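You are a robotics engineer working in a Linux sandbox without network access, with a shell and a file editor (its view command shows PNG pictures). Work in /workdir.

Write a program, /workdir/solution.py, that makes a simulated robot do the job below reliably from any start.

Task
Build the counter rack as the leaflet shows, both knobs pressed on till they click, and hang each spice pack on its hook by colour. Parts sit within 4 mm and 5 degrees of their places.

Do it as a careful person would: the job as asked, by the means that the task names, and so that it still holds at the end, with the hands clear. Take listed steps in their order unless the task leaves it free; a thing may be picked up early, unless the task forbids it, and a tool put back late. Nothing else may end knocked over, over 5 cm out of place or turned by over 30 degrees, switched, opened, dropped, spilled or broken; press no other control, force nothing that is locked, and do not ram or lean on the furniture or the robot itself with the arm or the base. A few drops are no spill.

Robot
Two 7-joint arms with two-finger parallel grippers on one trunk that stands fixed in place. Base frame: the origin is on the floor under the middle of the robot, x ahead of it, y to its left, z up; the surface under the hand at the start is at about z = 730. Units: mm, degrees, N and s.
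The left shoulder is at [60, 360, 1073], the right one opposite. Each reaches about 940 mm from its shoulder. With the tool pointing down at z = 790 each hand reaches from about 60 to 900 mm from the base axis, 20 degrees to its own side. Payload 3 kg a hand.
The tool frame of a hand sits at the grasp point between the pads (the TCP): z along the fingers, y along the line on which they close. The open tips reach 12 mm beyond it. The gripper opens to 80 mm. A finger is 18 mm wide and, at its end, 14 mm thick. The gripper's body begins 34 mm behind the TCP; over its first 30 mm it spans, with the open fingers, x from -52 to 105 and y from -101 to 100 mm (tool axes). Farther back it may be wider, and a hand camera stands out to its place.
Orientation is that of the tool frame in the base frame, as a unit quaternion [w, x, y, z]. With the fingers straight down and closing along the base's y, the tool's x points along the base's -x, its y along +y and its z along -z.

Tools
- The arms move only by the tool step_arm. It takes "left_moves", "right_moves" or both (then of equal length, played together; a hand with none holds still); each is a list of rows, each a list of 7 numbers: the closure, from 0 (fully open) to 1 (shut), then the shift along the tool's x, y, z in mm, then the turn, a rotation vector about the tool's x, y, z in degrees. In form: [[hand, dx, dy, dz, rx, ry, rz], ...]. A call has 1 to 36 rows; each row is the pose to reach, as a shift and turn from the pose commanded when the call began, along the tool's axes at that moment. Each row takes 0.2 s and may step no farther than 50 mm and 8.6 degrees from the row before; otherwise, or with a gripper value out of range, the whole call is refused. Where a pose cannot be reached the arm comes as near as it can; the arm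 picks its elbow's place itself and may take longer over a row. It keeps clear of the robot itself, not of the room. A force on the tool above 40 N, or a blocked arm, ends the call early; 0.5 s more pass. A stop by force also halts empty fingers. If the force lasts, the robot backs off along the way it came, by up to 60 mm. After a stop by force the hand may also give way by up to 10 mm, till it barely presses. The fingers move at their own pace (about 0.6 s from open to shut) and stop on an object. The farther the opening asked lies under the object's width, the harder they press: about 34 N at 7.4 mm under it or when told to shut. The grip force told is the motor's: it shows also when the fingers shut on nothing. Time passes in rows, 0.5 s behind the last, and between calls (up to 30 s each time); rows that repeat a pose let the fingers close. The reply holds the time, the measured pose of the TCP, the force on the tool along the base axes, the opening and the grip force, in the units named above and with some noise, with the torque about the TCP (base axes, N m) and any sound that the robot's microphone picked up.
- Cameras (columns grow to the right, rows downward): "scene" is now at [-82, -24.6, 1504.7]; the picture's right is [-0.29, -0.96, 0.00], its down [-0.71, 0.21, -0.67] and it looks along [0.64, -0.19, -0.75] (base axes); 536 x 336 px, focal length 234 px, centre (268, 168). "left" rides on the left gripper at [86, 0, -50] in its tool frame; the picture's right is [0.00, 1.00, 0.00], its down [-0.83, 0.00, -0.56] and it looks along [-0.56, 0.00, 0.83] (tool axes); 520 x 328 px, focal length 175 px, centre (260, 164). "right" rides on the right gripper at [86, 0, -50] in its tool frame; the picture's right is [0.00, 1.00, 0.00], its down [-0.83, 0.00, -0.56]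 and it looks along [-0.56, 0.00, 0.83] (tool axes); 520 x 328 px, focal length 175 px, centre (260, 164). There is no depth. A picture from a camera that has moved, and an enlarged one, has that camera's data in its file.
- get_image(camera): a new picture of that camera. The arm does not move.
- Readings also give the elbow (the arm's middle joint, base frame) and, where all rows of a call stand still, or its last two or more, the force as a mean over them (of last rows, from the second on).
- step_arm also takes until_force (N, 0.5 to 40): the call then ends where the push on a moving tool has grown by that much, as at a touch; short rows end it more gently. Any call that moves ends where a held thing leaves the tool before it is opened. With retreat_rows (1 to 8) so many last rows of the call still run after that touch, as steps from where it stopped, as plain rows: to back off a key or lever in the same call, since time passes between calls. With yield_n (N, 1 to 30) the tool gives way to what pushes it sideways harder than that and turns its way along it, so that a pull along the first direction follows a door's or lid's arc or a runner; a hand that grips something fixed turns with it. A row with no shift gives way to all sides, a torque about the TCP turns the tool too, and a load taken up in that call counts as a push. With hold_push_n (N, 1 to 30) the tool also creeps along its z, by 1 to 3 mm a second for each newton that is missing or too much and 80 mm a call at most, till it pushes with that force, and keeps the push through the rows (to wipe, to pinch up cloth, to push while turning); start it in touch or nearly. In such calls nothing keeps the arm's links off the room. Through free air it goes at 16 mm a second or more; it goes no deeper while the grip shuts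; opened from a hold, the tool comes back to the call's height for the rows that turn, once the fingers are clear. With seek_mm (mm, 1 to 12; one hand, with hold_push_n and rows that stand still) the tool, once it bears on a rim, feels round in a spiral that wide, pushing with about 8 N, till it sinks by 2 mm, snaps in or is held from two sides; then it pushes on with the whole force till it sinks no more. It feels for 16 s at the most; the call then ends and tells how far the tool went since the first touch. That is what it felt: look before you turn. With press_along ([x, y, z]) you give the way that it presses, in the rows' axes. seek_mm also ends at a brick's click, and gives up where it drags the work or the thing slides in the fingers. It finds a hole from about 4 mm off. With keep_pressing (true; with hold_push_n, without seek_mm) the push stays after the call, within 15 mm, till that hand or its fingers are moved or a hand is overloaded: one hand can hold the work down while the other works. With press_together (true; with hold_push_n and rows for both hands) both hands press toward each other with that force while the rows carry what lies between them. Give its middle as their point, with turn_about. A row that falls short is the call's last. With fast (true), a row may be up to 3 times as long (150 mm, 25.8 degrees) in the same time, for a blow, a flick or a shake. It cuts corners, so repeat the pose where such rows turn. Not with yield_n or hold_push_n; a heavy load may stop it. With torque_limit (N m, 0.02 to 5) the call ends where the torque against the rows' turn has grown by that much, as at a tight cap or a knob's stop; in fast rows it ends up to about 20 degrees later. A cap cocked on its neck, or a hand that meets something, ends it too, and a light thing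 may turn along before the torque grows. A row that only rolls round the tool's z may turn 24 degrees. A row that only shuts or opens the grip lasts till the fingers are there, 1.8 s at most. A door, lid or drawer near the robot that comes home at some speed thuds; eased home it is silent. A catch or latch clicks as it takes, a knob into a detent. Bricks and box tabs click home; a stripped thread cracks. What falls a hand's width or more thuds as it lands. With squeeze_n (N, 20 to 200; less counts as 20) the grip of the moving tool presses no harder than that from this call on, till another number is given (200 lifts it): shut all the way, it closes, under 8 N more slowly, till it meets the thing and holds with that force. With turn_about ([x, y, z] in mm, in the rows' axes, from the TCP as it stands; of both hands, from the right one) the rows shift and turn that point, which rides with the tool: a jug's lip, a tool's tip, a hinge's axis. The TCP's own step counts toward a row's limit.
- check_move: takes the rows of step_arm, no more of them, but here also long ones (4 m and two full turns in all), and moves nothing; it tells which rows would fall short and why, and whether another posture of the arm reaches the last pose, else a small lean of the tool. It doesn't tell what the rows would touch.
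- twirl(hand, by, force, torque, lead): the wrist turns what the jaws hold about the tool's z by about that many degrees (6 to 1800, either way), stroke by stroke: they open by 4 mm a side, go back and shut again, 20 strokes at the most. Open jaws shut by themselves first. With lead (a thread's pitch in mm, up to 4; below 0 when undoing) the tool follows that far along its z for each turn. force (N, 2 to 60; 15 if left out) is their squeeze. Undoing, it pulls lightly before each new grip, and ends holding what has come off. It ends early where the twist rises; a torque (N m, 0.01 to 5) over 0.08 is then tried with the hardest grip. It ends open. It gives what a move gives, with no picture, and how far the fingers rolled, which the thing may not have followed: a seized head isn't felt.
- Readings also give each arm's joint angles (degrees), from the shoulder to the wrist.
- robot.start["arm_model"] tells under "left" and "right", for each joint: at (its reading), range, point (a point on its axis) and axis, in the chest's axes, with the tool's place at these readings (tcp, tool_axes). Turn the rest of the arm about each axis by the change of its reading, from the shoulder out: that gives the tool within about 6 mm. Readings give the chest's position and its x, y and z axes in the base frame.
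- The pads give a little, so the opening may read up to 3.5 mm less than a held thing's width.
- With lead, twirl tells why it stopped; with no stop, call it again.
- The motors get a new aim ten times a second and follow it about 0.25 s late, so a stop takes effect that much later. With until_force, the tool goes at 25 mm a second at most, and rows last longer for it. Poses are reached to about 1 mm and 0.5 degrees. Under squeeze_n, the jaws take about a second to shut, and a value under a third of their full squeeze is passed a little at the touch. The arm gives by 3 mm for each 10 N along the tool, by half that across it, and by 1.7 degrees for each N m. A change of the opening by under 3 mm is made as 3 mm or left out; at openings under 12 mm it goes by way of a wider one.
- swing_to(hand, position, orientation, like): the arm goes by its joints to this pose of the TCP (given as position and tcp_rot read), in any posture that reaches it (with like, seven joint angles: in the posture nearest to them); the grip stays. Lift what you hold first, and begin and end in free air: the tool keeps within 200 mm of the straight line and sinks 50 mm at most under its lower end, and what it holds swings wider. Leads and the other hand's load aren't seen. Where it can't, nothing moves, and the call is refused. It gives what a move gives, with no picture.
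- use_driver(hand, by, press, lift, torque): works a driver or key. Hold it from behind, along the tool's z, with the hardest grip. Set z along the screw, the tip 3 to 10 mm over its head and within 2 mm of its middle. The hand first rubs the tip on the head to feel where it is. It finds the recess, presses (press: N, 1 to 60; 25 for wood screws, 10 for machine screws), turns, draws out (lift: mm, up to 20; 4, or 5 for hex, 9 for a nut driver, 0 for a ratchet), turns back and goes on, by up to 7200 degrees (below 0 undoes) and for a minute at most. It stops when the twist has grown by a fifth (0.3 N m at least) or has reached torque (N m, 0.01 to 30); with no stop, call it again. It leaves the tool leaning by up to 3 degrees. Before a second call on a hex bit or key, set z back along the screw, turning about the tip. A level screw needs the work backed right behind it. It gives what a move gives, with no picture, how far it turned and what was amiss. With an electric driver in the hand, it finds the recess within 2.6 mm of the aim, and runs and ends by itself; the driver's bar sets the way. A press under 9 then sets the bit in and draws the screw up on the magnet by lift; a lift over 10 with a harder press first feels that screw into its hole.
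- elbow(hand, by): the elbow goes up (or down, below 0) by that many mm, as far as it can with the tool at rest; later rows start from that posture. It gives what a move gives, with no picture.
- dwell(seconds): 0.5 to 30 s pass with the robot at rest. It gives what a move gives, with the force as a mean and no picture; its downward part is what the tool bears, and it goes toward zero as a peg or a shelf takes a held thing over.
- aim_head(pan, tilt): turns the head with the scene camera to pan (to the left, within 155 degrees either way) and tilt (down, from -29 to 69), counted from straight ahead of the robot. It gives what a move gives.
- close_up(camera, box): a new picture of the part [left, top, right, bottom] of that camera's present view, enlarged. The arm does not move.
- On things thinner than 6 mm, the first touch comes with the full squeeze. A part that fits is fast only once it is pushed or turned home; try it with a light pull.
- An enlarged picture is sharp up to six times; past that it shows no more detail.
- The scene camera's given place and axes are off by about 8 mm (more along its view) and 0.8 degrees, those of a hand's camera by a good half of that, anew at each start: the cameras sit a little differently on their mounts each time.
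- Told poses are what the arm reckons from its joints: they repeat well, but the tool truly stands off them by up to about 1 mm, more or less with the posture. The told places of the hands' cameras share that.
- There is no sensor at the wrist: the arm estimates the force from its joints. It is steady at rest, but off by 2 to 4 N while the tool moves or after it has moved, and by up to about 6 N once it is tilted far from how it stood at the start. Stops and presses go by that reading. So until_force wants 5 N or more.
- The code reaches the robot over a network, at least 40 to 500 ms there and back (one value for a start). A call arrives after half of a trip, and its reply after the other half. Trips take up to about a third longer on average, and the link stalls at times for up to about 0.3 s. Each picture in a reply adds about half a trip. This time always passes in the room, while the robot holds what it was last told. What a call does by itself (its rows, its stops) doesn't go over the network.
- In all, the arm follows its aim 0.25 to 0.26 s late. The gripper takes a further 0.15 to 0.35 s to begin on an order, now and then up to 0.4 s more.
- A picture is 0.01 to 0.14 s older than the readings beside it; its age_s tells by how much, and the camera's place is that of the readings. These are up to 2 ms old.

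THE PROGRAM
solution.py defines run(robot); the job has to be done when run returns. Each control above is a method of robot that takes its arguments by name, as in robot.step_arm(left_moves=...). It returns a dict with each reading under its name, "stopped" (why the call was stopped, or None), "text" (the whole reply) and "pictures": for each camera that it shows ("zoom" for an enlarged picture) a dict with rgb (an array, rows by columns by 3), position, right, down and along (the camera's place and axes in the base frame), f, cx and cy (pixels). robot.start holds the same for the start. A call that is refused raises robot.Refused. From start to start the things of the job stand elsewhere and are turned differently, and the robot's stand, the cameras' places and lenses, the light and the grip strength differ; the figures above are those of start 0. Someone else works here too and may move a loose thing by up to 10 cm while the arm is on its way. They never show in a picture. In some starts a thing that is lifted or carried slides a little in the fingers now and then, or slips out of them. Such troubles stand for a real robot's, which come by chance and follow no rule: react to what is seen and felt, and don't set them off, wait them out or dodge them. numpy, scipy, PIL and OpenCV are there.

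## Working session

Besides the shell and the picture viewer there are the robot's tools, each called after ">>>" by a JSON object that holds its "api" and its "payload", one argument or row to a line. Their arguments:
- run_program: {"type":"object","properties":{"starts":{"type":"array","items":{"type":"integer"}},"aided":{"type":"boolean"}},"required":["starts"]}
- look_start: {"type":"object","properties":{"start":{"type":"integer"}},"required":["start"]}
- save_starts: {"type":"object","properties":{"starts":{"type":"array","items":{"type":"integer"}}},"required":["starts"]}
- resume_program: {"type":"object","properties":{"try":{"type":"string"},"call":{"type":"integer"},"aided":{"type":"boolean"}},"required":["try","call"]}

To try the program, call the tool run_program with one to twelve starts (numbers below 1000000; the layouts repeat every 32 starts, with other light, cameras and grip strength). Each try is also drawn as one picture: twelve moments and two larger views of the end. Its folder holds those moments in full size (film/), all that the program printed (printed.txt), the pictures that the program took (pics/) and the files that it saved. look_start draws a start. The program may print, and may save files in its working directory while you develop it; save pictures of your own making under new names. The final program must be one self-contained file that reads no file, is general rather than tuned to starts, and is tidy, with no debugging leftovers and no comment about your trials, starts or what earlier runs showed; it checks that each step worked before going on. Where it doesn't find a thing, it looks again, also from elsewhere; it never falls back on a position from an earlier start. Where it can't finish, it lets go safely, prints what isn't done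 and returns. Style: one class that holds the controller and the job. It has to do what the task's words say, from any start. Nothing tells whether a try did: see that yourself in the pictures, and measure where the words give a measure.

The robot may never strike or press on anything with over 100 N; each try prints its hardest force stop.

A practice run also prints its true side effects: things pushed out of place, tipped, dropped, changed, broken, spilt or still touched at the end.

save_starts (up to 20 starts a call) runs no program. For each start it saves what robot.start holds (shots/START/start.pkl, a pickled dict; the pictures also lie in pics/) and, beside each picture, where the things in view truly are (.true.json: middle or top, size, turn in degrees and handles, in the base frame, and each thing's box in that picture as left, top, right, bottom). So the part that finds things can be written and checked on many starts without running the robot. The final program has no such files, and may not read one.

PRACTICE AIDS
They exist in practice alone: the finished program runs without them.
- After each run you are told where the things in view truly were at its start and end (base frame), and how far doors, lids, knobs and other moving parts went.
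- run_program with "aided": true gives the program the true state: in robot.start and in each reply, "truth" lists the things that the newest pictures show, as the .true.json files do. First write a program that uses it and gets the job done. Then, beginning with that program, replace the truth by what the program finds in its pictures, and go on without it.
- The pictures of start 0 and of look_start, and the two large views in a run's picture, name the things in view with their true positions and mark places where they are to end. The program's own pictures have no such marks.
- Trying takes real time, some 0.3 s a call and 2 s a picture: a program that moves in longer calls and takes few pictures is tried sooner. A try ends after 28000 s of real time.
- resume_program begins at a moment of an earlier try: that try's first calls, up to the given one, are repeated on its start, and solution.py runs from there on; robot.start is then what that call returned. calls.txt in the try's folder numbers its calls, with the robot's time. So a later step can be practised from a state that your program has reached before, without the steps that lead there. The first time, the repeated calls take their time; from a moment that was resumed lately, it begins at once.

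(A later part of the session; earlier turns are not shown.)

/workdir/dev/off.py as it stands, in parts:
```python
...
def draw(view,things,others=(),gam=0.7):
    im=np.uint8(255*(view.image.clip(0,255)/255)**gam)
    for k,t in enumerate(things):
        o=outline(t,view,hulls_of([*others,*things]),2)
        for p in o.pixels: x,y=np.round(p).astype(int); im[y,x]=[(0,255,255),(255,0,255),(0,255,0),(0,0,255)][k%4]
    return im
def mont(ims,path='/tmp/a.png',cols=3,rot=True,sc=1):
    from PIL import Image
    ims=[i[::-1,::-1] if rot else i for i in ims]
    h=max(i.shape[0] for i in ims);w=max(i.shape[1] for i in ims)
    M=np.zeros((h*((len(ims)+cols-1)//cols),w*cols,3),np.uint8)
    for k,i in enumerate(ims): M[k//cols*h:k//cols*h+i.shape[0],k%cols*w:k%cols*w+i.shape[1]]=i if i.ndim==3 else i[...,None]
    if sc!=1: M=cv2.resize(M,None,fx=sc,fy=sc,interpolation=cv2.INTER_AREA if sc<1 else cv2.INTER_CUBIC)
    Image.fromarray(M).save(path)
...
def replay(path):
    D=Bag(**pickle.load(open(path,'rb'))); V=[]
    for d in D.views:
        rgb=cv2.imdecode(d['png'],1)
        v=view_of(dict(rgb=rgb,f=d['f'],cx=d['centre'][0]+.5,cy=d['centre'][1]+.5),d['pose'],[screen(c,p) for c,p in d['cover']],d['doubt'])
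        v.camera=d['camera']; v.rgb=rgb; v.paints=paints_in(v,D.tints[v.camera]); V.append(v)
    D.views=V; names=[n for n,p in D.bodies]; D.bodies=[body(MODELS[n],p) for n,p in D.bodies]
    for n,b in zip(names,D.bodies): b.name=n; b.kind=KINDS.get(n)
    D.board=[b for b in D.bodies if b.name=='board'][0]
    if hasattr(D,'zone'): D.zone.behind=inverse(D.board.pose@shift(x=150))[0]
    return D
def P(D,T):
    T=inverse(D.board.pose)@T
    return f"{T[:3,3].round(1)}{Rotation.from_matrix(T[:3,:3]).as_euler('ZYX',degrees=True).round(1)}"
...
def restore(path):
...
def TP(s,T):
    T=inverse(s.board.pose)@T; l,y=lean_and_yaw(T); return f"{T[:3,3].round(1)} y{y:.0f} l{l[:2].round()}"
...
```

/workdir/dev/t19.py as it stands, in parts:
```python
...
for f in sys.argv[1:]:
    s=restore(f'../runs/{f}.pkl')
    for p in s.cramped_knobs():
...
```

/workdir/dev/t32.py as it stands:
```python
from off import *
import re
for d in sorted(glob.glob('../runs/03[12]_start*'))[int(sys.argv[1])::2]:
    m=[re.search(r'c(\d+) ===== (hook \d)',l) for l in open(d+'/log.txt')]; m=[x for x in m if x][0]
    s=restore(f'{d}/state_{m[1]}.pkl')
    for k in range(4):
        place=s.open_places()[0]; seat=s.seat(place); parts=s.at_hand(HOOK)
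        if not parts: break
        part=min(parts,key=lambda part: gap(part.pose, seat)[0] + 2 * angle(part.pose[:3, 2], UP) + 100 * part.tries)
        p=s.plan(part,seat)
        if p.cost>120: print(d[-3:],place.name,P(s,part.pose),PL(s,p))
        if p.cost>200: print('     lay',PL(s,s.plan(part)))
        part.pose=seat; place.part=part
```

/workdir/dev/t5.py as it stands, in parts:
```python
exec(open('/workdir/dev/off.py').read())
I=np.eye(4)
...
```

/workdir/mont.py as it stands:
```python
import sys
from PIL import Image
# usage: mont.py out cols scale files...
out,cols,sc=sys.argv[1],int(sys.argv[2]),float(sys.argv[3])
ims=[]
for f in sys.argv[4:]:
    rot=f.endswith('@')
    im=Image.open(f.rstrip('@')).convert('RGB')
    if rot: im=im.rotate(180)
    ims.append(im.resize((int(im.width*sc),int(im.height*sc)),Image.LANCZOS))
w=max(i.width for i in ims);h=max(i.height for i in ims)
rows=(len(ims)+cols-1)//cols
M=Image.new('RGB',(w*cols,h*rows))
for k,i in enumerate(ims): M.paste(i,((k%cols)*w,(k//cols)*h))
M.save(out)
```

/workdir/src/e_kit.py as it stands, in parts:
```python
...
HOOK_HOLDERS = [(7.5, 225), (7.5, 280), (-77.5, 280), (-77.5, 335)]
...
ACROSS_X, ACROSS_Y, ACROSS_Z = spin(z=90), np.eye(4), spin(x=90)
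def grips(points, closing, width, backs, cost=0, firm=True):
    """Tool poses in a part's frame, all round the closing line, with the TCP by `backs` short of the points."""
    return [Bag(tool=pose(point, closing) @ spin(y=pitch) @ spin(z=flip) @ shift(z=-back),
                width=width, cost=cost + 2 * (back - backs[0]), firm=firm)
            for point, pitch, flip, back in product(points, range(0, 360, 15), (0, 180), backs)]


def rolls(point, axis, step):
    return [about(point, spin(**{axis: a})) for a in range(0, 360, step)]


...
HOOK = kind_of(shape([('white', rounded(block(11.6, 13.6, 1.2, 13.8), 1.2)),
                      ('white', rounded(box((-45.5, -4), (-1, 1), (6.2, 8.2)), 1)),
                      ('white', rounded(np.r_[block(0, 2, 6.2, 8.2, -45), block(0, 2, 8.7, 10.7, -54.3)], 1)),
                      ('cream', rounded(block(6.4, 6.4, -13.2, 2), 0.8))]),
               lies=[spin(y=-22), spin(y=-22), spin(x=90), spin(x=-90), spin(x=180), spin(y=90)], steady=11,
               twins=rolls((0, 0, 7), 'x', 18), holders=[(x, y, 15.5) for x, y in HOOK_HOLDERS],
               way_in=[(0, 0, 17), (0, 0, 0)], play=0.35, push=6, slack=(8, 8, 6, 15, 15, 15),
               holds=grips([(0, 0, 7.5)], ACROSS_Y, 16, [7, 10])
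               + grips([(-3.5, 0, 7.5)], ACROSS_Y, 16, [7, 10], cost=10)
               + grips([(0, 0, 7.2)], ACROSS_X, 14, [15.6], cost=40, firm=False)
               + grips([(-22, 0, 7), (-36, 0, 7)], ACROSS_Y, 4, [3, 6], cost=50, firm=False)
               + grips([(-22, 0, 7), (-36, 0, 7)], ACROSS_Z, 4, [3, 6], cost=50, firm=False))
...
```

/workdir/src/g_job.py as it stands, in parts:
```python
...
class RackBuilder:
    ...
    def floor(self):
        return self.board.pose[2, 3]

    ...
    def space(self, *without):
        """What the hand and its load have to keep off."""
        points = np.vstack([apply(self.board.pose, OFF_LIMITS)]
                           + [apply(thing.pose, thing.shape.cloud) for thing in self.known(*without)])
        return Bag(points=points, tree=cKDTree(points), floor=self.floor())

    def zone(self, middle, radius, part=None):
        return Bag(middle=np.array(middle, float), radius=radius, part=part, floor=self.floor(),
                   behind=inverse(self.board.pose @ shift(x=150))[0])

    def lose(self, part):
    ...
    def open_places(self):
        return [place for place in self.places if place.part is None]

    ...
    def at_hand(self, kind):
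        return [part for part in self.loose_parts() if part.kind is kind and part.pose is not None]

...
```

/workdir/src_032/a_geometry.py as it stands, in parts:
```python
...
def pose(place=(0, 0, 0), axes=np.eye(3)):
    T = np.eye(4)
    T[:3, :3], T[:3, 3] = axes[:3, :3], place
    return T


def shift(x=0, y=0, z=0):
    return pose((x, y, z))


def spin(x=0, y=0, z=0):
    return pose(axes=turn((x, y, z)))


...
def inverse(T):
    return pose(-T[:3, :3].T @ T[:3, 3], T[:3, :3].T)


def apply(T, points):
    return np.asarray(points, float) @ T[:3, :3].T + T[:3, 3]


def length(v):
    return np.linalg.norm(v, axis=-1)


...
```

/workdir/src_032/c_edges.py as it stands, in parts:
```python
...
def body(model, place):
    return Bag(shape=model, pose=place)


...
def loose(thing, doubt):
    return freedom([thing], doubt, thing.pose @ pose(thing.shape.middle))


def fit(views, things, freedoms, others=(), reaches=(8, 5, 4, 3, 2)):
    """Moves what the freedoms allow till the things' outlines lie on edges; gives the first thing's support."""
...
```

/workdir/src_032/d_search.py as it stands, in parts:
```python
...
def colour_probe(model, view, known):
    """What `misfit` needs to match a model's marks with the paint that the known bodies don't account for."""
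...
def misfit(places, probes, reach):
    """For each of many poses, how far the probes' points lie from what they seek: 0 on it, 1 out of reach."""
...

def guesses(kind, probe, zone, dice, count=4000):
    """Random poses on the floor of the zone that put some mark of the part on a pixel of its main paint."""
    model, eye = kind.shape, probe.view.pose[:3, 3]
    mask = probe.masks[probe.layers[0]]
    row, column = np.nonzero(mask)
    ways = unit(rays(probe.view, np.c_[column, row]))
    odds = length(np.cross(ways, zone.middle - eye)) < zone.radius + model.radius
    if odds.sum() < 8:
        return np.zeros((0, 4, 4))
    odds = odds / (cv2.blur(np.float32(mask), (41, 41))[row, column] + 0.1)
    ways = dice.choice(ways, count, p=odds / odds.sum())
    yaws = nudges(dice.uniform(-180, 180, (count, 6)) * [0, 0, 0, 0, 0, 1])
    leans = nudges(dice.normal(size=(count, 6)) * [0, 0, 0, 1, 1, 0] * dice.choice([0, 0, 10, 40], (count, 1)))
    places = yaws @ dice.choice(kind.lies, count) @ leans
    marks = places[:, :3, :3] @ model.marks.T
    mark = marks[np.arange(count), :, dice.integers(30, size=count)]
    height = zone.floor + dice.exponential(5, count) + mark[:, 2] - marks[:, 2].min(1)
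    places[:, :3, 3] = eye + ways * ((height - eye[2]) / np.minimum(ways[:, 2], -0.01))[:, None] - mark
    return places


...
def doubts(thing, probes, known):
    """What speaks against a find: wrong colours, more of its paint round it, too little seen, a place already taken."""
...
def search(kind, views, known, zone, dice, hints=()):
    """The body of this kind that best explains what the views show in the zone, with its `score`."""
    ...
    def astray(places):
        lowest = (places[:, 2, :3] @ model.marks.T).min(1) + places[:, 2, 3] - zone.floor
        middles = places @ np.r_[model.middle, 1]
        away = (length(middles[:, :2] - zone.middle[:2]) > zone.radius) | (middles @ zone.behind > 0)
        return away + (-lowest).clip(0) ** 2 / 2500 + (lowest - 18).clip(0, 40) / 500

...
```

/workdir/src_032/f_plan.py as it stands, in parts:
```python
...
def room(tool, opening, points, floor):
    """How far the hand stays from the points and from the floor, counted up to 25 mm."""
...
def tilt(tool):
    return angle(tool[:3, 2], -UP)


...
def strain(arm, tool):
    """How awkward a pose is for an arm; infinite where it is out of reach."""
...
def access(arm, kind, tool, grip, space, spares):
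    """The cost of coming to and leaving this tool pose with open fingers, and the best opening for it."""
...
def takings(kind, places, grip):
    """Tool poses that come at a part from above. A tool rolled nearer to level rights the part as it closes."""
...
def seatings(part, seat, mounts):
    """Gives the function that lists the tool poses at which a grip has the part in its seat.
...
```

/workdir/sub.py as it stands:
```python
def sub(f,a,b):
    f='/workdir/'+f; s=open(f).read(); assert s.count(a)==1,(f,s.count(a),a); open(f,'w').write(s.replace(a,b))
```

```bash
cd /workdir/dev && export PYTHONWARNINGS=ignore && cat > t33.py <<'EOF'
from off import *
import re
for d in ('../runs/031_start96','../runs/032_start23','../runs/032_start25'):
    m=[re.search(r'c(\d+) ===== (hook \d)',l) for l in open(d+'/log.txt')]; m=[x for x in m if x][0]
    s=restore(f'{d}/state_{m[1]}.pkl'); print(d,s.board.pose[:3,3])
    part=s.at_hand(HOOK)[0]; space=s.space(part); arm=s.arms['right']
    for g in HOOK.grips:
        if g.width==16 and tilt(g.tool)<50 and g.cost>=10:
            out=[]
            for place in s.open_places()[:4]:
                seat=s.seat(place); e=seatings(part,seat,s.mounts)('right',g)[0]
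                out.append(f"{e.cost:4.0f} r{room(e.tool,22,space.points,space.floor):5.1f} s{strain(arm,e.tool):4.0f} a{access(arm,HOOK,e.tool,g,space,(10,6))[0]:4.0f}")
            print(g.cost,TP(s,e.tool)[-18:],' | '.join(out))
EOF
python t33.py | head -60
```

```text
../runs/031_start96 [ 547.8  -279.72  740.2 ]
10 3] y0 l[  0. -45.]  110 r -0.6 s inf a inf |  110 r -0.6 s inf a inf |  111 r -0.6 s inf a inf |  109 r -0.6 s inf a inf
16 5] y0 l[  0. -45.]  111 r -0.1 s inf a inf |  110 r -0.1 s inf a inf |  112 r -0.1 s inf a inf |  110 r -0.1 s inf a inf
10 y-180 l[  0. -45.]  106 r -0.6 s  46 a inf |  106 r -0.6 s inf a inf |  107 r -0.6 s  38 a inf |  106 r -0.6 s inf a inf
16 y-180 l[  0. -45.]  107 r -0.1 s  46 a inf |  107 r -0.1 s inf a inf |  107 r -0.1 s  38 a inf |  106 r -0.1 s inf a inf
10 5] y0 l[  0. -30.]   89 r -0.8 s  14 a inf |   88 r -0.8 s   9 a inf |   90 r -0.8 s  13 a inf |   86 r -0.8 s   0 a inf
16 1] y0 l[  0. -30.]   90 r  1.9 s  13 a  54 |   89 r  1.9 s   8 a  49 |   92 r  1.9 s  13 a  54 |   87 r  1.9 s   1 a  43
10 y-180 l[  0. -30.]   71 r -0.8 s  12 a inf |   71 r -0.8 s   8 a inf |   71 r -0.8 s  11 a inf |   71 r -0.8 s inf a inf
16 y-180 l[  0. -30.]   71 r  1.9 s  11 a  52 |   71 r  1.9 s   7 a  48 |   71 r  1.9 s  10 a  52 |   71 r  1.9 s inf a inf
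10 2] y0 l[  0. -15.]   37 r  0.9 s   3 a  65 |   35 r  0.9 s   2 a  64 |   39 r  0.9 s   3 a  65 |   32 r  0.9 s   2 a  64
16 1] y0 l[  0. -15.]   38 r  2.7 s   3 a  35 |   36 r  2.5 s   2 a  36 |   43 r  2.5 s   3 a  37 |   33 r  2.7 s   2 a  34
10 y-180 l[  0. -15.]   37 r  0.9 s   5 a  67 |   24 r  0.9 s   5 a  67 |   51 r  0.9 s   4 a  66 |    6 r  0.9 s   6 a  67
16 y-180 l[  0. -15.]   34 r  2.7 s   5 a  37 |   21 r  2.5 s   5 a  39 |   51 r  2.5 s   4 a  38 |    6 r  2.7 s   6 a  38
10 4.4] y0 l[ 0. -0.]   53 r  2.2 s   2 a  40 |   35 r  2.1 s   2 a  41 |   76 r  2.1 s   3 a  42 |   32 r  2.2 s   2 a  39
16 7.4] y0 l[ 0. -0.]   52 r  2.2 s   2 a  40 |   36 r  2.1 s   2 a  41 |   77 r  2.1 s   3 a  42 |   32 r  2.2 s   2 a  39
10 ] y-180 l[ 0. -0.]    0 r  2.2 s   5 a  42 |    0 r  2.1 s   5 a  44 |    0 r  2.1 s   5 a  44 |    0 r  2.2 s   5 a  43
16 ] y-180 l[ 0. -0.]    0 r  2.2 s   5 a  42 |    0 r  2.1 s   5 a  44 |    0 r  2.1 s   5 a  44 |    0 r  2.2 s   5 a  43
10 4.2] y0 l[ 0. 15.]   44 r -0.6 s   2 a inf |   41 r -0.7 s   2 a inf |   46 r -0.7 s   2 a inf |   38 r -0.6 s   2 a inf
16 7.1] y0 l[ 0. 15.]   43 r -1.0 s   2 a inf |   41 r -1.1 s   2 a inf |   46 r -1.1 s   2 a inf |   37 r -1.0 s   2 a inf
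10 ] y-180 l[ 0. 15.]    8 r -0.6 s   5 a inf |    8 r -0.7 s   5 a inf |    8 r -0.7 s   5 a inf |    7 r -0.6 s   5 a inf
16 ] y-180 l[ 0. 15.]    7 r -1.0 s   5 a inf |    7 r -1.1 s   5 a inf |    8 r -1.1 s   5 a inf |    7 r -1.0 s   5 a inf
10 3.5] y0 l[ 0. 30.]   54 r -1.8 s   2 a inf |   52 r -1.9 s   2 a inf |   56 r -1.3 s   2 a inf |   50 r -1.0 s   2 a inf
16 6.1] y0 l[ 0. 30.]   53 r -2.0 s   2 a inf |   51 r -2.0 s   2 a inf |   55 r -2.0 s   2 a inf |   49 r -2.0 s   2 a inf
10 ] y-180 l[ 0. 30.]   33 r -1.8 s   5 a inf |   32 r -1.9 s   5 a inf |   33 r -1.3 s   5 a inf |   31 r -1.0 s   5 a inf
16 ] y-180 l[ 0. 30.]   32 r -2.0 s   5 a inf |   31 r -2.0 s   5 a inf |   32 r -2.0 s   5 a inf |   31 r -2.0 s   5 a inf
10 2.3] y0 l[ 0. 45.]   74 r -1.8 s   2 a inf |   73 r -1.9 s   2 a inf |   75 r -2.0 s   2 a inf |   72 r -1.6 s   2 a inf
16 4.5] y0 l[ 0. 45.]   73 r -2.0 s   2 a inf |   72 r -2.0 s   2 a inf |   74 r -2.0 s   2 a inf |   71 r -2.0 s   2 a inf
10 ] y-180 l[ 0. 45.]   76 r -1.8 s   5 a inf |   75 r -1.9 s   5 a inf |   77 r -2.0 s   5 a inf |   73 r -1.6 s   5 a inf
16 ] y-180 l[ 0. 45.]   75 r -2.0 s   5 a inf |   74 r -2.0 s   5 a inf |   76 r -2.0 s   5 a inf |   72 r -2.0 s   5 a inf
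../runs/032_start23 [ 647.76 -280.27  740.23]
10 ] y-0 l[  0. -45.]  110 r -0.6 s  25 a inf |  110 r -0.6 s  26 a inf |  111 r -0.6 s inf a inf |  109 r -0.6 s  27 a inf
16 ] y-0 l[  0. -45.]  111 r -0.1 s  28 a inf |  111 r -0.1 s  25 a inf |  112 r -0.1 s inf a inf |  110 r -0.1 s  26 a inf
10 y-180 l[  0. -45.]  104 r -0.6 s  24 a inf |  104 r -0.6 s  28 a inf |  104 r -0.6 s  35 a inf |  104 r -0.6 s  31 a inf
16 y-180 l[  0. -45.]  105 r -0.1 s  28 a inf |  105 r -0.1 s  28 a inf |  105 r -0.1 s  35 a inf |  104 r -0.1 s  31 a inf
10 ] y-0 l[  0. -30.]   89 r -0.8 s   3 a inf |   88 r -0.8 s   3 a inf |   90 r -0.8 s   4 a inf |   86 r -0.8 s   2 a inf
16 ] y-0 l[  0. -30.]   91 r  1.9 s   3 a  45 |   89 r  1.9 s   3 a  44 |   92 r  1.9 s   4 a  45 |   88 r  1.9 s   2 a  43
10 y-180 l[  0. -30.]   71 r -0.8 s   4 a inf |   71 r -0.8 s   5 a inf |   71 r -0.8 s   3 a inf |   71 r -0.8 s   6 a inf
16 y-180 l[  0. -30.]   71 r  1.9 s   4 a  46 |   71 r  1.9 s   5 a  46 |   71 r  1.9 s   3 a  45 |   71 r  1.9 s   6 a  47
10 ] y-0 l[  0. -15.]   37 r  0.9 s   2 a  66 |   35 r  0.9 s   2 a  66 |   60 r  0.9 s   3 a  67 |   33 r  0.9 s   2 a  66
16 ] y-0 l[  0. -15.]   38 r  2.6 s   2 a  36 |   36 r  2.6 s   2 a  35 |   64 r  2.6 s   3 a  36 |   34 r  2.6 s   2 a  35
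10 y-180 l[  0. -15.]   35 r  0.9 s   5 a  69 |   21 r  0.9 s   5 a  69 |   51 r  0.9 s   4 a  69 |    6 r  0.9 s   5 a  69
16 y-180 l[  0. -15.]   32 r  2.6 s   5 a  38 |   18 r  2.6 s   5 a  38 |   51 r  2.6 s   4 a  38 |    6 r  2.6 s   5 a  39
10 3.7] y0 l[ 0. -0.]   55 r  2.2 s   2 a  40 |   36 r  2.2 s   2 a  40 |   76 r  2.2 s   2 a  40 |   33 r  2.2 s   2 a  44
16 6.7] y0 l[ 0. -0.]   49 r  2.2 s   2 a  40 |   36 r  2.2 s   2 a  40 |   73 r  2.2 s   2 a  40 |   33 r  2.2 s   2 a  40
10 ] y-180 l[ 0. -0.]    0 r  2.2 s   5 a  43 |    0 r  2.2 s   5 a  43 |    0 r  2.2 s   5 a  43 |    0 r  2.2 s   5 a  48
16 ] y-180 l[ 0. -0.]    0 r  2.2 s   5 a  43 |    0 r  2.2 s   5 a  43 |    0 r  2.2 s   5 a  43 |    0 r  2.2 s   5 a  43
10 3.5] y0 l[ 0. 15.]   44 r -0.6 s   2 a inf |   41 r -0.7 s   2 a inf |   46 r -0.7 s   2 a inf |   38 r -0.6 s   2 a inf
16 6.4] y0 l[ 0. 15.]   43 r -1.0 s   2 a inf |   41 r -1.0 s   2 a inf |   46 r -1.0 s   2 a inf |   38 r -1.0 s   2 a inf
10 ] y-180 l[ 0. 15.]    9 r -0.6 s   5 a inf |    9 r -0.7 s   5 a inf |   10 r -0.7 s   5 a inf |    9 r -0.6 s   5 a inf
16 ] y-180 l[ 0. 15.]    9 r -1.0 s   5 a inf |    9 r -1.0 s   5 a inf |    9 r -1.0 s   5 a inf |    9 r -1.0 s   5 a inf
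10 2.8] y0 l[ 0. 30.]   55 r -1.8 s   2 a inf |   52 r -1.8 s   2 a inf |   56 r -1.3 s   2 a inf |   50 r -1.0 s   2 a inf
16 5.4] y0 l[ 0. 30.]   53 r -2.0 s   2 a inf |   51 r -2.0 s   2 a inf |   55 r -2.0 s   2 a inf |   49 r -2.0 s   2 a inf
10 ] y-180 l[ 0. 30.]   37 r -1.8 s   5 a inf |   36 r -1.8 s   5 a inf |   38 r -1.3 s   5 a inf |   35 r -1.0 s   5 a inf
16 ] y-180 l[ 0. 30.]   36 r -2.0 s   5 a inf |   35 r -2.0 s   5 a inf |   36 r -2.0 s   5 a inf |   34 r -2.0 s   5 a inf
10 1.7] y0 l[ 0. 45.]   75 r -1.9 s  14 a inf |   73 r -1.9 s   9 a inf |   76 r -2.0 s inf a inf |   72 r -1.6 s   8 a inf
16 3.8] y0 l[ 0. 45.]   73 r -2.0 s  16 a inf |   72 r -2.0 s  11 a inf |   74 r -2.0 s inf a inf |   71 r -2.0 s  10 a inf
10 ] y-180 l[ 0. 45.]   82 r -1.9 s  17 a inf |   80 r -1.9 s  13 a inf |   84 r -2.0 s inf a inf |   79 r -1.6 s  12 a inf
16 ] y-180 l[ 0. 45.]   81 r -2.0 s  19 a inf |   79 r -2.0 s  14 a inf |   82 r -2.0 s inf a inf |   77 r -2.0 s  13 a inf
../runs/032_start25 [ 648.53 -378.6   740.51]
10 ] y-0 l[  0. -45.]  114 r -0.6 s  26 a inf |  113 r -0.6 s  23 a inf |  115 r -0.6 s  21 a inf |  112 r -0.6 s  28 a infException ignored on flushing sys.stdout:
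BrokenPipeError: [Errno 32] Broken pipe
```

```bash
cd /workdir/dev && export PYTHONWARNINGS=ignore && cat > t33.py <<'EOF'
from off import *
import re
for d,xy in (('../runs/031_start96',(22,301)),('../runs/031_start108',(-8,310)),('../runs/032_start23',(-50,427)),('../runs/031_start115',(-48,218))):
    m=[re.search(r'c(\d+) ===== (hook \d)',l) for l in open(d+'/log.txt')]; m=[x for x in m if x][0]
    s=restore(f'{d}/state_{m[1]}.pkl'); print(d,s.board.pose[:3,3])
    part=min(s.at_hand(HOOK),key=lambda p:length(apply(inverse(s.board.pose),p.pose[:3,3])[:2]-xy)); space=s.space(*s.at_hand(HOOK)); arm=s.arms['right']
    for g in HOOK.grips:
        if g.width==16 and tilt(g.tool)<20 and g.cost==16:
            for e in takings(HOOK,part.pose[None],g)[:1]:
                print(g.cost,TP(s,s.board.pose@g.tool)[-18:],TP(s,e.tool),f"{e.cost:4.0f} r{room(e.tool,22,space.points,space.floor):5.1f} s{strain(arm,e.tool):4.0f} a{access(arm,HOOK,e.tool,g,space,(18,10,6))[0]:4.0f}")
EOF
python t33.py
```

```text
../runs/031_start96 [ 547.8  -279.72  740.2 ]
16 2] y0 l[  0. -15.] [ 20.1 293.6  31.6] y54 l[22. -5.]    7 r-23.2 s   2 a inf
16 y-180 l[  0. -15.] [ 20.1 293.6  31.6] y-126 l[22. -5.]    7 r-23.2 s inf a inf
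16 7.5] y0 l[ 0. -0.] [ 21.6 295.7  32.2] y55 l[10.  4.]    2 r -2.9 s   0 a inf
16 ] y-180 l[ 0. -0.] [ 21.6 295.7  32.2] y-125 l[10.  4.]    2 r -2.9 s inf a inf
16 7.2] y0 l[ 0. 15.] [ 23.1 297.8  32.1] y56 l[-2. 13.]    2 r  5.4 s   1 a  14
16 ] y-180 l[ 0. 15.] [ 23.1 297.8  32.1] y-124 l[-2. 13.]    2 r  5.4 s  67 a  81
../runs/031_start108 [ 697.89 -379.99  740.31]
16 2] y0 l[  0. -15.] [-10.3 298.5  28.7] y92 l[36. -6.]   19 r-28.8 s  12 a inf
16 y-180 l[  0. -15.] [-10.3 298.5  28.7] y-88 l[36. -6.]   19 r-28.8 s  13 a inf
16 7.5] y0 l[ 0. -0.] [-10.4 300.8  29.9] y91 l[21. -7.]    7 r -5.3 s   2 a inf
16 ] y-180 l[ 0. -0.] [-10.4 300.8  29.9] y-89 l[21. -7.]    7 r -5.3 s   5 a inf
16 7.2] y0 l[ 0. 15.] [-10.5 303.3  30.6] y90 l[ 6. -7.]    1 r  5.3 s   1 a  20
16 ] y-180 l[ 0. 15.] [-10.5 303.3  30.6] y-90 l[ 6. -7.]    1 r  5.3 s  31 a  52
../runs/032_start23 [ 647.76 -280.27  740.23]
16 ] y-0 l[  0. -15.] [-42.7 438.4  26. ] y-123 l[-38.  26.]   30 r-11.2 s inf a inf
16 y-180 l[  0. -15.] [-42.7 438.4  26. ] y57 l[-38.  26.]   30 r  9.6 s inf a inf
16 7.5] y0 l[ 0. -0.] [-43.8 436.7  27.6] y-123 l[-25.  18.]   14 r  7.4 s inf a inf
16 ] y-180 l[ 0. -0.] [-43.8 436.7  27.6] y57 l[-25.  18.]   14 r 12.3 s inf a inf
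16 7.2] y0 l[ 0. 15.] [-45.1 434.7  28.6] y-123 l[-13.  10.]    4 r 14.2 s inf a inf
16 ] y-180 l[ 0. 15.] [-45.1 434.7  28.6] y57 l[-13.  10.]    4 r 14.2 s inf a inf
../runs/031_start115 [ 597.98 -329.76  740.41]
16 ] y-0 l[ -0. -15.] [-40.8 218.4  31.1] y179 l[-1. 18.]    5 r-11.5 s   5 a inf
16 y-180 l[ -0. -15.] [-40.8 218.4  31.1] y-1 l[-1. 18.]    5 r-11.5 s   3 a inf
16 .5] y-0 l[-0. -0.] [-43.3 218.5  31.6] y179 l[-1.  3.]    0 r-11.2 s   4 a inf
16 ] y-180 l[-0. -0.] [-43.3 218.5  31.6] y-1 l[-1.  3.]    0 r-11.2 s   3 a inf
16 .2] y-0 l[-0. 15.] [-45.9 218.5  31.4] y179 l[ -2. -12.]    2 r  3.3 s   3 a  31
16 ] y-180 l[-0. 15.] [-45.9 218.5  31.4] y-1 l[ -2. -12.]    2 r  3.3 s   4 a  32
```

```bash
cd /workdir && python - <<'EOF'
from sub import sub
sub('src/e_kit.py', """               + grips([(-3.5, 0, 7.5)], ACROSS_Y, 16, [7, 10], cost=10)
""", """               + grips([(-3.5, 0, 7.5)], ACROSS_Y, 16, [7, 10], cost=10)
               + grips([(-7, 0, 7.5)], ACROSS_Y, 16, [7, 10], cost=25)
""")
EOF
cd dev && export PYTHONWARNINGS=ignore; python t32.py 0 > /tmp/o0 & python t32.py 1 > /tmp/o1; wait; cat /tmp/o0 /tmp/o1
```

```text
101 hook 2 [  3.7 246.4  15. ][170.8 -20.8  -0.4] inf 
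     lay 98 right w14 [ 11.  252.9  34.8] y89 l[-28.  11.] 32 37 -> [-184.9  179.1   34.9] y45 l[-20.  20.] 24 21
101 hook 4 [-118.6  288.7    9. ][ 86.8   2.1 -93.9] inf 
     lay 165 right w14 [-137.5  290.1   18.8] y178 l[ -4. -49.] 32 79 -> [-183.5  380.5   33.8] y-135 l[-25.  25.] 24 46
103 hook 2 [  7.5 225.6  16.3][0.1 2.8 7.8] 189 right w16 [ -3.7 223.4  32.9] y178 l[  7. -27.] 34 45 -> [ 11.6  32.4 195.7] y-180 l[  0. -30.] 26 113
103 hook 1 [-11.1 302.9  14.6][-158.6  -21.3   -0.6] inf 
     lay 62 right w16 [ -7.4 304.1  31.5] y-159 l[-2.  6.] 34 43 -> [-192.   215.7   31.1] y135 l[-11. -11.] 26 13
107 hook 2 [  8.  223.2  16.4][ -0.5   1.2 -15. ] 140 right w16 [ -1.2 227.7  33.2] y2 l[-15. -14.] 34 47 -> [ 13.7  32.1 197.1] y0 l[ -0. -15.] 26 62
112 hook 2 [  8.2 225.   15.8][-0.2  1.8  0.5] 197 right w16 [ -3.3 224.9  32.4] y180 l[  0. -28.] 34 54 -> [ 11.7  32.2 195.9] y-180 l[  0. -30.] 26 113
115 hook 2 [-47.9 218.1  14.3][178.8  -3.4   1.5] 137 right w16 [-42.4 218.4  31.2] y-1 l[ -2. -12.] 34 58 -> [ 18.2  32.1 197.3] y-180 l[-0. 15.] 26 48
t96 hook 2 [  7.4 225.   16.5][-0.3  1.8  0.4] 208 right w16 [  2.9 224.9  32.9] y180 l[  0. -28.] 34 54 -> [ 18.6  32.  196.1] y-180 l[  0. -30.] 26 148
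     lay 79 right w16 [  2.9 224.9  32.9] y180 l[  0. -28.] 34 54 -> [-185.4  188.3   30.3] y45 l[-20.  20.] 26 20
t96 hook 3 [ 22.4 301.5  15.3][54.7 -5.8  9.2] 130 right w16 [ 21.1 295.   31.7] y56 l[-2. 13.] 34 19 -> [ 19.  -32.  197.1] y0 l[ 0. 15.] 26 80
t96 hook 1 [-108.8  328.4   15.3][107.3 -25.4   6. ] inf 
     lay 67 right w16 [-106.9  326.5   32. ] y110 l[-5. -0.] 34 40 -> [-157.7  218.4   30.3] y45 l[-20.  20.] 26 21
t20 hook 2 [-15.9 208.6  15.5][-178.4  -22.    -0.8] inf 
     lay 85 right w16 [-17.  208.4  31.6] y-179 l[  1. -23.] 34 43 -> [-156.2  380.    28.7] y45 l[-31.  31.] 26 36
t22 hook 2 [-32.2 212.8  14.3][-155.7   -2.7   -1. ] inf 
     lay 79 right w16 [-36.  210.8  30.7] y-156 l[ 12. -25.] 34 52 -> [-157.8  178.4   30.3] y45 l[-20.  20.] 26 21
t26 hook 2 [  6.4 223.8  16.4][ -0.7   2.2 -12. ] 138 right w16 [ -2.4 227.5  33.5] y-179 l[-12. -13.] 34 48 -> [ 13.3  31.7 197.5] y-180 l[ -0. -15.] 26 59
t26 hook 3 [ 92.4 303.6  16.2][104.3 -22.9   9.1] 144 right w16 [ 96.9 293.6  30.1] y-73 l[8. 3.] 34 64 -> [ 18.6 -32.3 197.5] y-180 l[-0. 15.] 26 49
t28 hook 2 [  6.7 223.   16.3][ -0.7   2.6 -15.6] 140 right w16 [ -2.1 227.7  33.2] y2 l[-15. -12.] 34 46 -> [ 13.9  31.8 197.2] y-0 l[  0. -15.] 26 63
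t30 hook 2 [  7.7 226.7  15.7][ 0.   1.3 13.5] 213 right w16 [ -3.9 224.2  31.9] y173 l[ -0. -28.] 34 69 -> [ 11.   32.1 195.9] y-180 l[ -0. -30.] 26 114
     lay 94 right w16 [  3.1 224.2  31.7] y173 l[ -0. -28.] 34 69 -> [-185.4  188.3   30.3] y45 l[-20.  20.] 26 20
102 hook 2 [  7.  227.3  16.5][ 0.7  1.8 16.3] 176 right w16 [ -4.4 223.8  32.7] y173 l[  3. -27.] 34 44 -> [ 10.8  32.4 196.7] y-180 l[ -0. -30.] 26 101
102 hook 4 [-52.  368.5  16.2][114.6 -21.2   0.6] 125 right w16 [-47.8 359.9  31.3] y-65 l[19.  9.] 34 65 -> [ 19.3 -95.6 198.1] y-180 l[-0. -0.] 26 44
106 hook 4 [ 18.4 250.8  11.3][111.7   1.7 107.1] inf 
     lay inf 
108 hook 2 [  7.7 225.1  16.1][-0.3  0.9  0.9] 165 right w16 [ -4.1 224.9  32.5] y179 l[  1. -29.] 34 32 -> [ 11.1  32.4 196.5] y-180 l[  0. -30.] 26 102
108 hook 1 [ -8.5 310.3  15. ][ 92.3 -20.8  -7.7] 150 right w16 [-10.3 300.1  29.3] y-90 l[ 6. -7.] 34 68 -> [ 18.7  96.4 197.6] y-180 l[ 0. 15.] 26 51
114 hook 4 [-48.2 354.5  15. ][-55.3 -22.5   9.4] 156 right w16 [-57.3 364.1  28.4] y125 l[-18. -14.] 26 100 -> [ 15.3 -95.7 197.5] y-180 l[-0. -0.] 26 25
t79 hook 2 [  8.8 225.1  15.5][-0.3  1.  -0.6] 203 right w16 [  0.5 225.3  31.8] y180 l[ -1. -29.] 34 51 -> [ 14.3  32.5 195.2] y-180 l[ -0. -30.] 26 136
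     lay 77 right w16 [  4.  225.3  31.7] y180 l[ -1. -29.] 34 51 -> [-185.4  188.3   30.4] y45 l[-20.  20.] 26 20
t99 hook 2 [-49.  217.4  14.7][-171.8   -3.     1.7] inf 
     lay 63 right w16 [-51.9 217.4  28.4] y-171 l[  2. -27.] 34 41 -> [-158.8  177.4   27.7] y45 l[-20.  20.] 26 22
t21 hook 2 [-13.2 208.   15.1][-36.6 -26.1   4.4] 130 right w16 [-25.2 215.3  27.7] y144 l[-12. -24.] 34 76 -> [ 16.1  32.3 197.5] y-180 l[ 0. -0.] 26 23
t21 hook 4 [-94.3 371.7  10.2][-155.4    1.   105.4] inf 
     lay 254 right w14 [-99.1 381.7  23.3] y115 l[-14.  -7.] 32 11 -> [-162.9  346.6   23.6] y-135 l[ 0. -0.] 24 203
t23 hook 2 [-41.8 221.3  14.9][-160.6   -3.3   -0.4] inf 
     lay 49 right w16 [-44.4 220.3  28.6] y-161 l[  9. -25.] 34 28 -> [-158.8  177.5   27.7] y45 l[-20.  20.] 26 21
t23 hook 4 [-50.7 426.9  14.3][-122.9  -30.8   -1.3] inf 
     lay 32 right w16 [-48.3 430.   27.8] y56 l[-0.  1.] 34 6 -> [-158.8  377.5   27.6] y-135 l[-20.  20.] 26 25
t25 hook 3 [-79.5 237.   14.4][101.5 -22.    7.1] inf 
     lay 33 right w16 [-77.5 235.5  28.1] y105 l[-9.  4.] 34 11 -> [-158.7  217.4   27.6] y45 l[-20.  20.] 26 21
t29 hook 2 [ -6.3 226.2  18.4][156.    0.8 -27.5] 139 right w16 [ -5.2 218.3  34.1] y-29 l[  7. -20.] 34 61 -> [ 17.9  32.  198.1] y-180 l[ 0. 15.] 26 47
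t31 hook 2 [  7.8 225.1  16.5][-0.3  1.2  0.4] 188 right w16 [ -0.4 225.   32.8] y180 l[  0. -29.] 34 48 -> [ 13.7  31.8 196.4] y-180 l[  0. -30.] 26 124
```

```bash
cd /workdir && python - <<'EOF'
from sub import sub
sub('src/g_job.py', """        return Bag(middle=np.array(middle, float), radius=radius, part=part, floor=self.floor(),
                   behind=inverse(self.board.pose @ shift(x=150))[0])
""", """        return Bag(middle=np.array(middle, float), radius=radius, part=part, floor=self.floor(), board=self.board.pose)
""")
sub('src/d_search.py', """        middles = places @ np.r_[model.middle, 1]
        away = (length(middles[:, :2] - zone.middle[:2]) > zone.radius) | (middles @ zone.behind > 0)
""", """        middles = (places @ np.r_[model.middle, 1])[:, :3]
        x, y, _ = apply(inverse(zone.board), middles).T
        on_leaflet = (x > 150) & (np.abs(y) < 285)
        away = on_leaflet | (length((middles - zone.middle)[:, :2]) > zone.radius)
""")
sub('dev/off.py', "D.zone.behind=inverse(D.board.pose@shift(x=150))[0]", "D.zone.board=D.board.pose")
EOF
sed -n 153,212p runs/032_start23/log.txt | grep -v "measure\|offset" | cut -c1-150; ls runs/032_start23/d05[3-9]* runs/032_start27/d06[0-9]*jpg; grep -n "search\|survey\|locate" runs/032_start27/log.txt | sed -n '/d060/,$p' | head -30 | cut -c1-130
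```

```text
1504 c308     swing [  2.  12.  -4. 107.   1.  61. -92.] -> [ -1.  12.  -0. 107.  -0.  61. -91.]
1504 c308 ===== review
1540 c317 ===== hook 4
1563 c322 survey d053 [ -0.5 -96.7  20. ] missing ['hook']
1615 c337   search hook 0.36 [ 9. 96. 25.6][ 50.1 48.5 -55.4]
1642 c342 locate d054 hook
1642 c342 survey d057 [-45. 290.  20.] missing ['hook']
1658 c347   search hook 0.25 [-209.7 330.1  6.8][-179.  54.6 -178.5]
1658 c347 survey d058 [-160.  200.   20.] missing ['hook']
1682 c353 survey d059 [ 50. 200.  20.] missing ['hook']
1703 c358   search hook 0.22 [-206.7 414.1  7.3][ 99.4  1.4 -168. ]
1703 c358 survey d060 [-160.  400.   20.] missing ['hook']
1723 c363 survey d061 [ 50. 400.  20.] missing ['hook']
1736 c368 survey d062 [-160.    0.   20.] missing ['hook']
1749 c373 survey d063 [50.  0. 20.] missing ['hook']
1764 c378 survey d064 [-160. -200.   20.] missing ['hook']
1780 c383   search hook 0.31 [ 119. -126.5  66.1][ 12.5 -60.  83.3]
1799 c389 locate d065 hook
1799 c389 survey d066 [  50. -200.   20.] missing ['hook']
1807 c391     swing [  9.  -4. -32. 128.   7.  57.  82.] -> [-20.  -4.  -4. 128.   9.  56.  81.]
1820 c395 survey d067 [-160. -400.   20.] missing ['hook']
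1837 c400 survey d068 [  50. -400.   20.] missing ['hook']
1837 c400 TROUBLE RuntimeError('the part is not to be found')
1842 c402     swing [ -1.  34. -23.  78.  22.  72.  86.] -> [-18.  32.   0.  78.   8.  70.  92.]
1842 c402 ===== hook 4
1879 c417     swing [  18.   51.   32.   54.  -26.   73. -174.] -> [  34.   47.    1.   55.   -1.   70. -183.]
1884 c418   search hook 0.36 [12.8 98.1 23.5][ -26.1  50.1 -115.2]
1886 c418   search hook 0.41 [-224.2 421.4  26.1][ 39.  49.1 111.8]
1906 c423   search hook 0.21 [-203.6 396.8  10.9][ 92.4  -5.2 -163.1]
1906 c423 locate d069 hook
1907 c423 survey d072 [-45. 290.  20.] missing ['hook']
1923 c428   search hook 0.39 [-200.6 328.5  9.8][-97.2 -1.8 150.7]
1939 c433 locate d073 hook
1939 c433 survey d074 [-160.  200.   20.] missing ['hook']
1949 c436     swing [ 41.  26. -33.  92.   7.  66. -88.] -> [ 14.  23.   0.  91.  -9.  67. -78.]
1961 c440 survey d075 [ 50. 200.  20.] missing ['hook']
1992 c446   search hook 0.26 [-200.4 399.8  9. ][ 91.6  -2.2 -143.6]
1993 c446 survey d076 [-160.  400.   20.] missing ['hook']
2016 c451 survey d077 [ 50. 400.  20.] missing ['hook']
2031 c456 survey d078 [-160.    0.   20.] missing ['hook']
2049 c461   search hook 0.22 [11.8 97.3 27.1][11.9 0.1 99.9]
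2049 c461 survey d079 [50.  0. 20.] missing ['hook']
2070 c466 survey d080 [-160. -200.   20.] missing ['hook']
2090 c471   search hook 0.28 [ 119.3 -113.  65.5][ 10.1 -63.1 96.1]
2091 c471 survey d081 [  50. -200.   20.] missing ['hook']
2110 c476 survey d082 [-160. -400.   20.] missing ['hook']
2134 c482   search hook 0.24 [ 31.2 -229.1  46.8][ 72.4 -55. -56.2]
2135 c482 survey d083 [  50. -400.   20.] missing ['hook']
2135 c482 TROUBLE RuntimeError('the part is not to be found')
2140 c484     swing [-11.  34.  -9.  76.  14.  70.  94.] -> [-16.  34.  -2.  76.   9.  70.  96.]
runs/032_start23/d053.pkl
runs/032_start23/d053_survey.jpg
runs/032_start23/d054.pkl
runs/032_start23/d054_locate.jpg
runs/032_start23/d055.pkl
runs/032_start23/d055_survey.jpg
runs/032_start23/d056.pkl
runs/032_start23/d056_survey.jpg
runs/032_start23/d057.pkl
runs/032_start23/d057_survey.jpg
runs/032_start23/d058.pkl
runs/032_start23/d058_survey.jpg
runs/032_start23/d059.pkl
runs/032_start23/d059_survey.jpg
runs/032_start27/d060_survey.jpg
runs/032_start27/d061_survey.jpg
runs/032_start27/d062_survey.jpg
runs/032_start27/d063_survey.jpg
runs/032_start27/d064_survey.jpg
runs/032_start27/d065_survey.jpg
runs/032_start27/d066_survey.jpg
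runs/032_start27/d067_survey.jpg
runs/032_start27/d068_survey.jpg
runs/032_start27/d069_survey.jpg
```

```bash
cd /workdir && python mont.py /tmp/a.png 1 1 runs/032_start23/d054_locate.jpg runs/032_start23/d063_survey.jpg runs/032_start27/d066_survey.jpg
```

```text
(no output)
```

View /tmp/a.png

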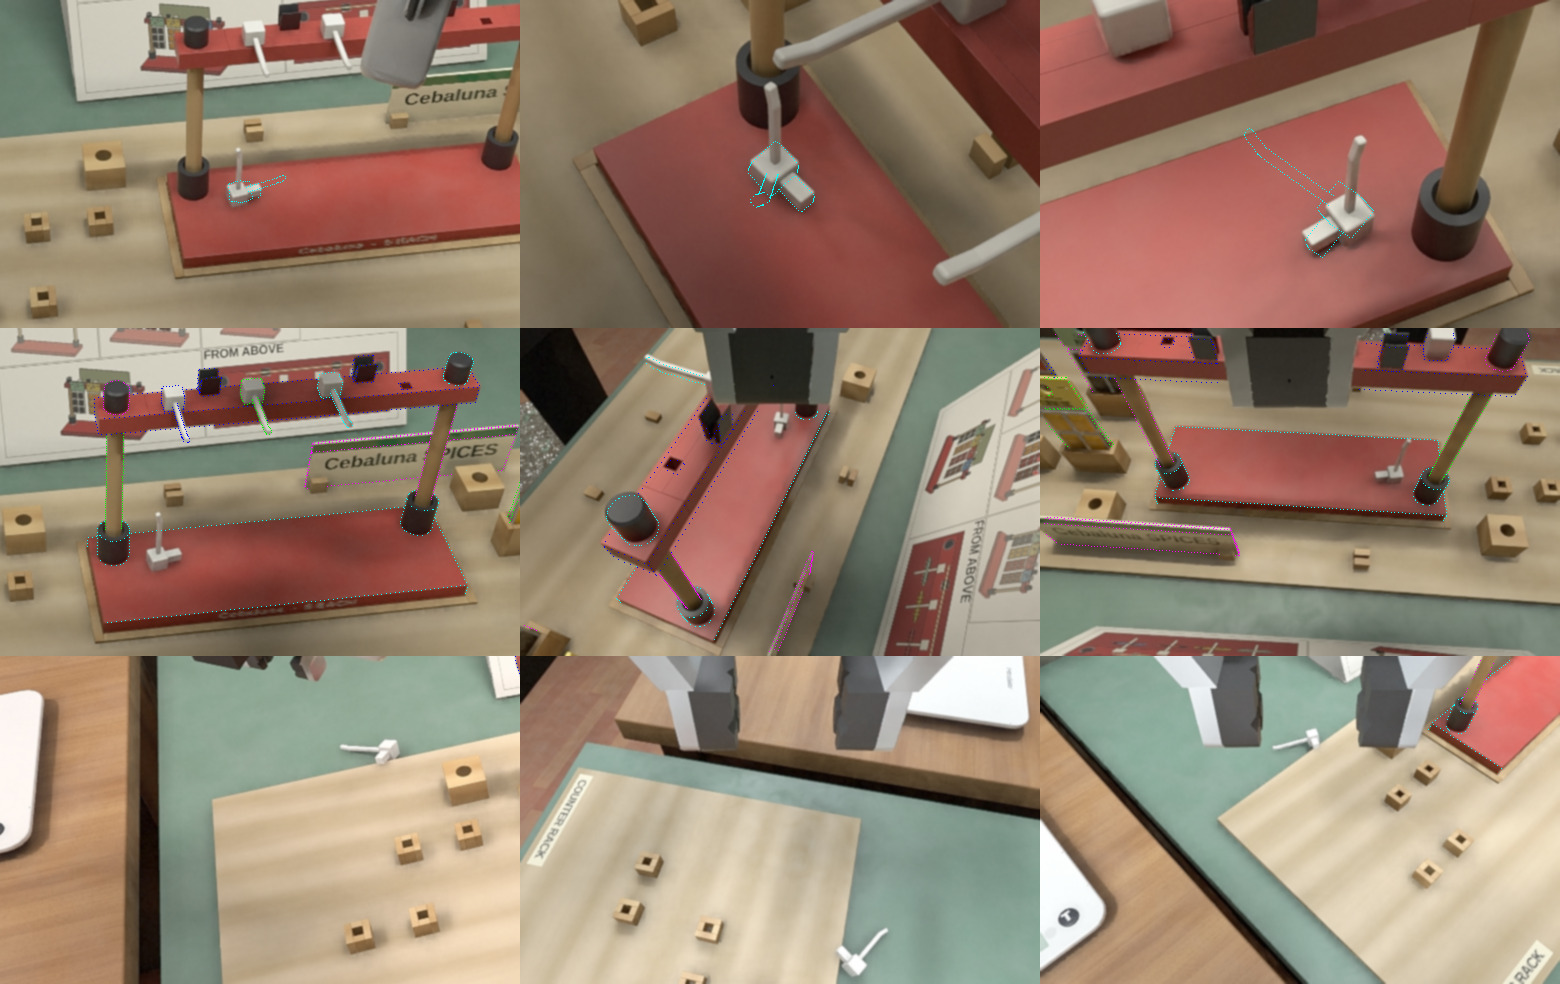

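```bash
cd /workdir && python - <<'EOF'
from sub import sub
sub('src/e_kit.py', """               twins=rolls((0, 0, 7), 'x', 18), holders=[(x, y, 15.5) for x, y in HOOK_HOLDERS],
""", """               twins=rolls((0, 0, 7), 'x', 18) + rolls((0, 0, 7), 'y', 90)[1:] + rolls((0, 0, 7), 'z', 90)[1:],
               holders=[(x, y, 15.5) for x, y in HOOK_HOLDERS],
""")
sub('src/d_search.py', """    height = zone.floor + dice.exponential(5, count) + mark[:, 2] - marks[:, 2].min(1)
""", """    ground = zone.floor + dice.choice([0, 16, -10], count, p=[0.7, 0.15, 0.15]) + dice.exponential(4, count)
    height = ground + mark[:, 2] - marks[:, 2].min(1)
""")
sub('src/d_search.py', """Random poses on the floor of the zone that put""", """Random poses on the board, the foot or the table that put""")
sub('src/d_search.py', "count=4000", "count=5000")
EOF
cd dev && export PYTHONWARNINGS=ignore; cat > t34.py <<'EOF'
from off import *
for f in sys.argv[1:]:
    D=replay(f'../runs/{f}.pkl'); dice=np.random.default_rng(0)
    for k in range(3):
        t=time.time(); r=search(HOOK,D.views,D.bodies,D.zone,dice,[D.hint] if hasattr(D,'hint') else []); print(f,f'{time.time()-t:.1f}s',round(r.score,2),P(D,r.pose) if r.score>-1 else '')
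EOF
python t34.py 032_start23/d054 032_start23/d056 032_start23/d059 032_start23/d063 032_start23/d079 032_start27/d066 032_start27/d064 032_start27/d062; cat ../src/b_shapes.py | sed -n 40,84p
```

```text
032_start23/d054 1.6s 0.28 [11.4 97.2 27.7][-151.8  -50.    58.6]
032_start23/d054 1.7s 0.26 [11.3 97.2 27.5][-152.   -49.    58.5]
032_start23/d054 1.6s 0.23 [ 9.  96.9 26.6][-140.5  -43.    60.5]
032_start23/d056 1.4s 0.51 [11.  97.4 25. ][ -20.2   50.5 -112.6]
032_start23/d056 1.5s 0.25 [ 10.3 102.3  32.1][106.9 -33.8 -23.4]
032_start23/d056 1.6s 0.24 [16.8 99.8 25.4][-40.8  34.3  50.7]
032_start23/d059 1.9s 0.2 [11.8 98.9 25. ][  94.7   46.2 -141.4]
032_start23/d059 1.7s 0.26 [12.  95.2 33.7][ -19.9   43.5 -120.1]
032_start23/d059 1.7s 0.28 [ 7.3 97.3 26.5][ 30.8  46.4 -67.3]
032_start23/d063 2.1s 0.24 [ 14.4 100.8  35.4][ -13.1   50.  -160.9]
032_start23/d063 2.4s 0.22 [  7.8 103.8  30.3][-79.4  21.2  -9. ]
032_start23/d063 2.4s 0.35 [10.1 96.4 23.7][ 12.3  -1.3 -89.2]
032_start23/d079 2.6s 0.35 [11.5 96.8 24.6][ -12.8   45.2 -118.7]
032_start23/d079 2.2s 0.37 [ 9.9 96.5 23.4][ 11.2  -1.3 -91. ]
032_start23/d079 2.5s 0.23 [11.7 98.  22.7][-149.     1.    70.4]
032_start27/d066 2.2s 0.84 [145.  282.8   3.5][-120.7   -7.8 -104.4]
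032_start27/d066 1.9s 0.83 [145.1 282.6   3.8][-120.4   -7.6 -106.9]
032_start27/d066 2.1s 0.83 [145.1 282.8   3.4][-120.6   -7.9 -104.2]
032_start27/d064 2.4s 0.76 [144.9 283.1   2.3][-120.6   -8.4 -100.9]
032_start27/d064 2.1s 0.77 [145.  283.    2.5][-120.5   -7.7 -101.7]
032_start27/d064 2.2s 0.77 [145.  283.1   2.4][-120.5   -7.9 -103.6]
032_start27/d062 2.5s 0.75 [145.1 283.    3. ][-120.5   -7.5 -101.8]
032_start27/d062 2.0s 0.74 [145.4 283.2   5.9][-121.1   -8.5 -116.6]
032_start27/d062 2.1s 0.75 [145.2 282.8   3.2][-120.2   -7.5 -102.9]
    """Points all over the surface of a convex piece."""
    points = [piece.corners]
    for a, b, c in piece.triangles:
        steps = np.linspace(0, 1, int(length([b - a, c - a, c - b]).max() / spacing) + 2)
        s, t, _ = box(steps, steps, [0]).T
        points.append((a + np.outer(s, b - a) + np.outer(t, c - a))[s + t < 1.001])
    points = np.vstack(points)
    return points[np.unique(np.round(points / spacing), axis=0, return_index=True)[1]]


def spread_over(points, count):
    """The indices of so many points that lie far from each other."""
    chosen, distance = [], length(points - points.mean(0))
    for _ in range(count):
        chosen.append(distance.argmax())
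        distance = length(points[:, None] - points[chosen]).min(1)
    return chosen


def shape(pieces, holes=(), printed=False):
    """A model of convex pieces (paint, points), the most telling paint first, and of holes (rim, outward normal).

    A printed model's paints fade where its faces are seen at a glancing angle.
    """
    solids = [solid(*piece) for piece in pieces]
    edges, faces = [s.edges for s in solids], [s.faces for s in solids]
    sharp = [(s.faces[:, 0, :3] * s.faces[:, 1, :3]).sum(1) < 0.5 for s in solids]
    for rim, normal in holes:
        edges.append(np.stack([rim, np.roll(rim, 1, 0)], 1))
        faces.append(np.tile(np.r_[normal, -rim[0] @ normal], (len(rim), 2, 1)))
        sharp.append(np.ones(len(rim), bool))
    skins = [skin(s) for s in solids]
    cloud = np.vstack(skins)
    paints = np.repeat([s.paint for s in solids], [len(s) for s in skins])
    main = np.count_nonzero(paints == paints[0])
    marks = spread_over(cloud[:main], 30)
    if main < len(cloud):
        marks += [main + k for k in spread_over(cloud[main:], 14)]
    corners = np.vstack([s.corners for s in solids])
    middle = (corners.min(0) + corners.max(0)) / 2
    return Bag(solids=solids, edges=np.vstack(edges), faces=np.vstack(faces), sharp=np.concatenate(sharp),
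               cloud=cloud, marks=cloud[marks], paints=paints[marks], corners=corners, middle=middle,
               radius=length(corners - middle).max(), printed=printed)
```

```bash
cd /workdir/dev && export PYTHONWARNINGS=ignore; cat > t35.py <<'EOF'
from off import *
ims=[]
for f in ('d054','d063'):
    D=replay(f'../runs/032_start23/{f}.pkl'); kind=HOOK
    probes=[colour_probe(kind.shape,v,D.bodies) for v in D.views]
    h=shift(10,96.5,23)@spin(z=101.5)@spin(y=90)
    t=body(kind.shape,D.board.pose@h); c=misfit(t.pose[None],probes,5); q=fit(D.views,[t],[loose(t,(3,6))],D.bodies,reaches=(6,4,3,2))
    print(c,round(q,2),P(D,t.pose),round(doubts(t,probes,D.bodies),2))
    ims+=[draw(v,[t],D.bodies) for v in D.views]+[np.uint8(np.dstack([p.masks[1]*255,p.masks[0]*255,(p.ceiling[1:-1,1:-1]<1)*120])) for p in probes]
mont(ims,rot=False)
EOF
python t35.py
```

```text
[0.22] 0.85 [10.3 96.4 23. ][104.   89.7   3.7] 0.11
[0.26] 0.82 [10.  96.9 23.8][ 49.2  89.2 -50.6] 0.1
```

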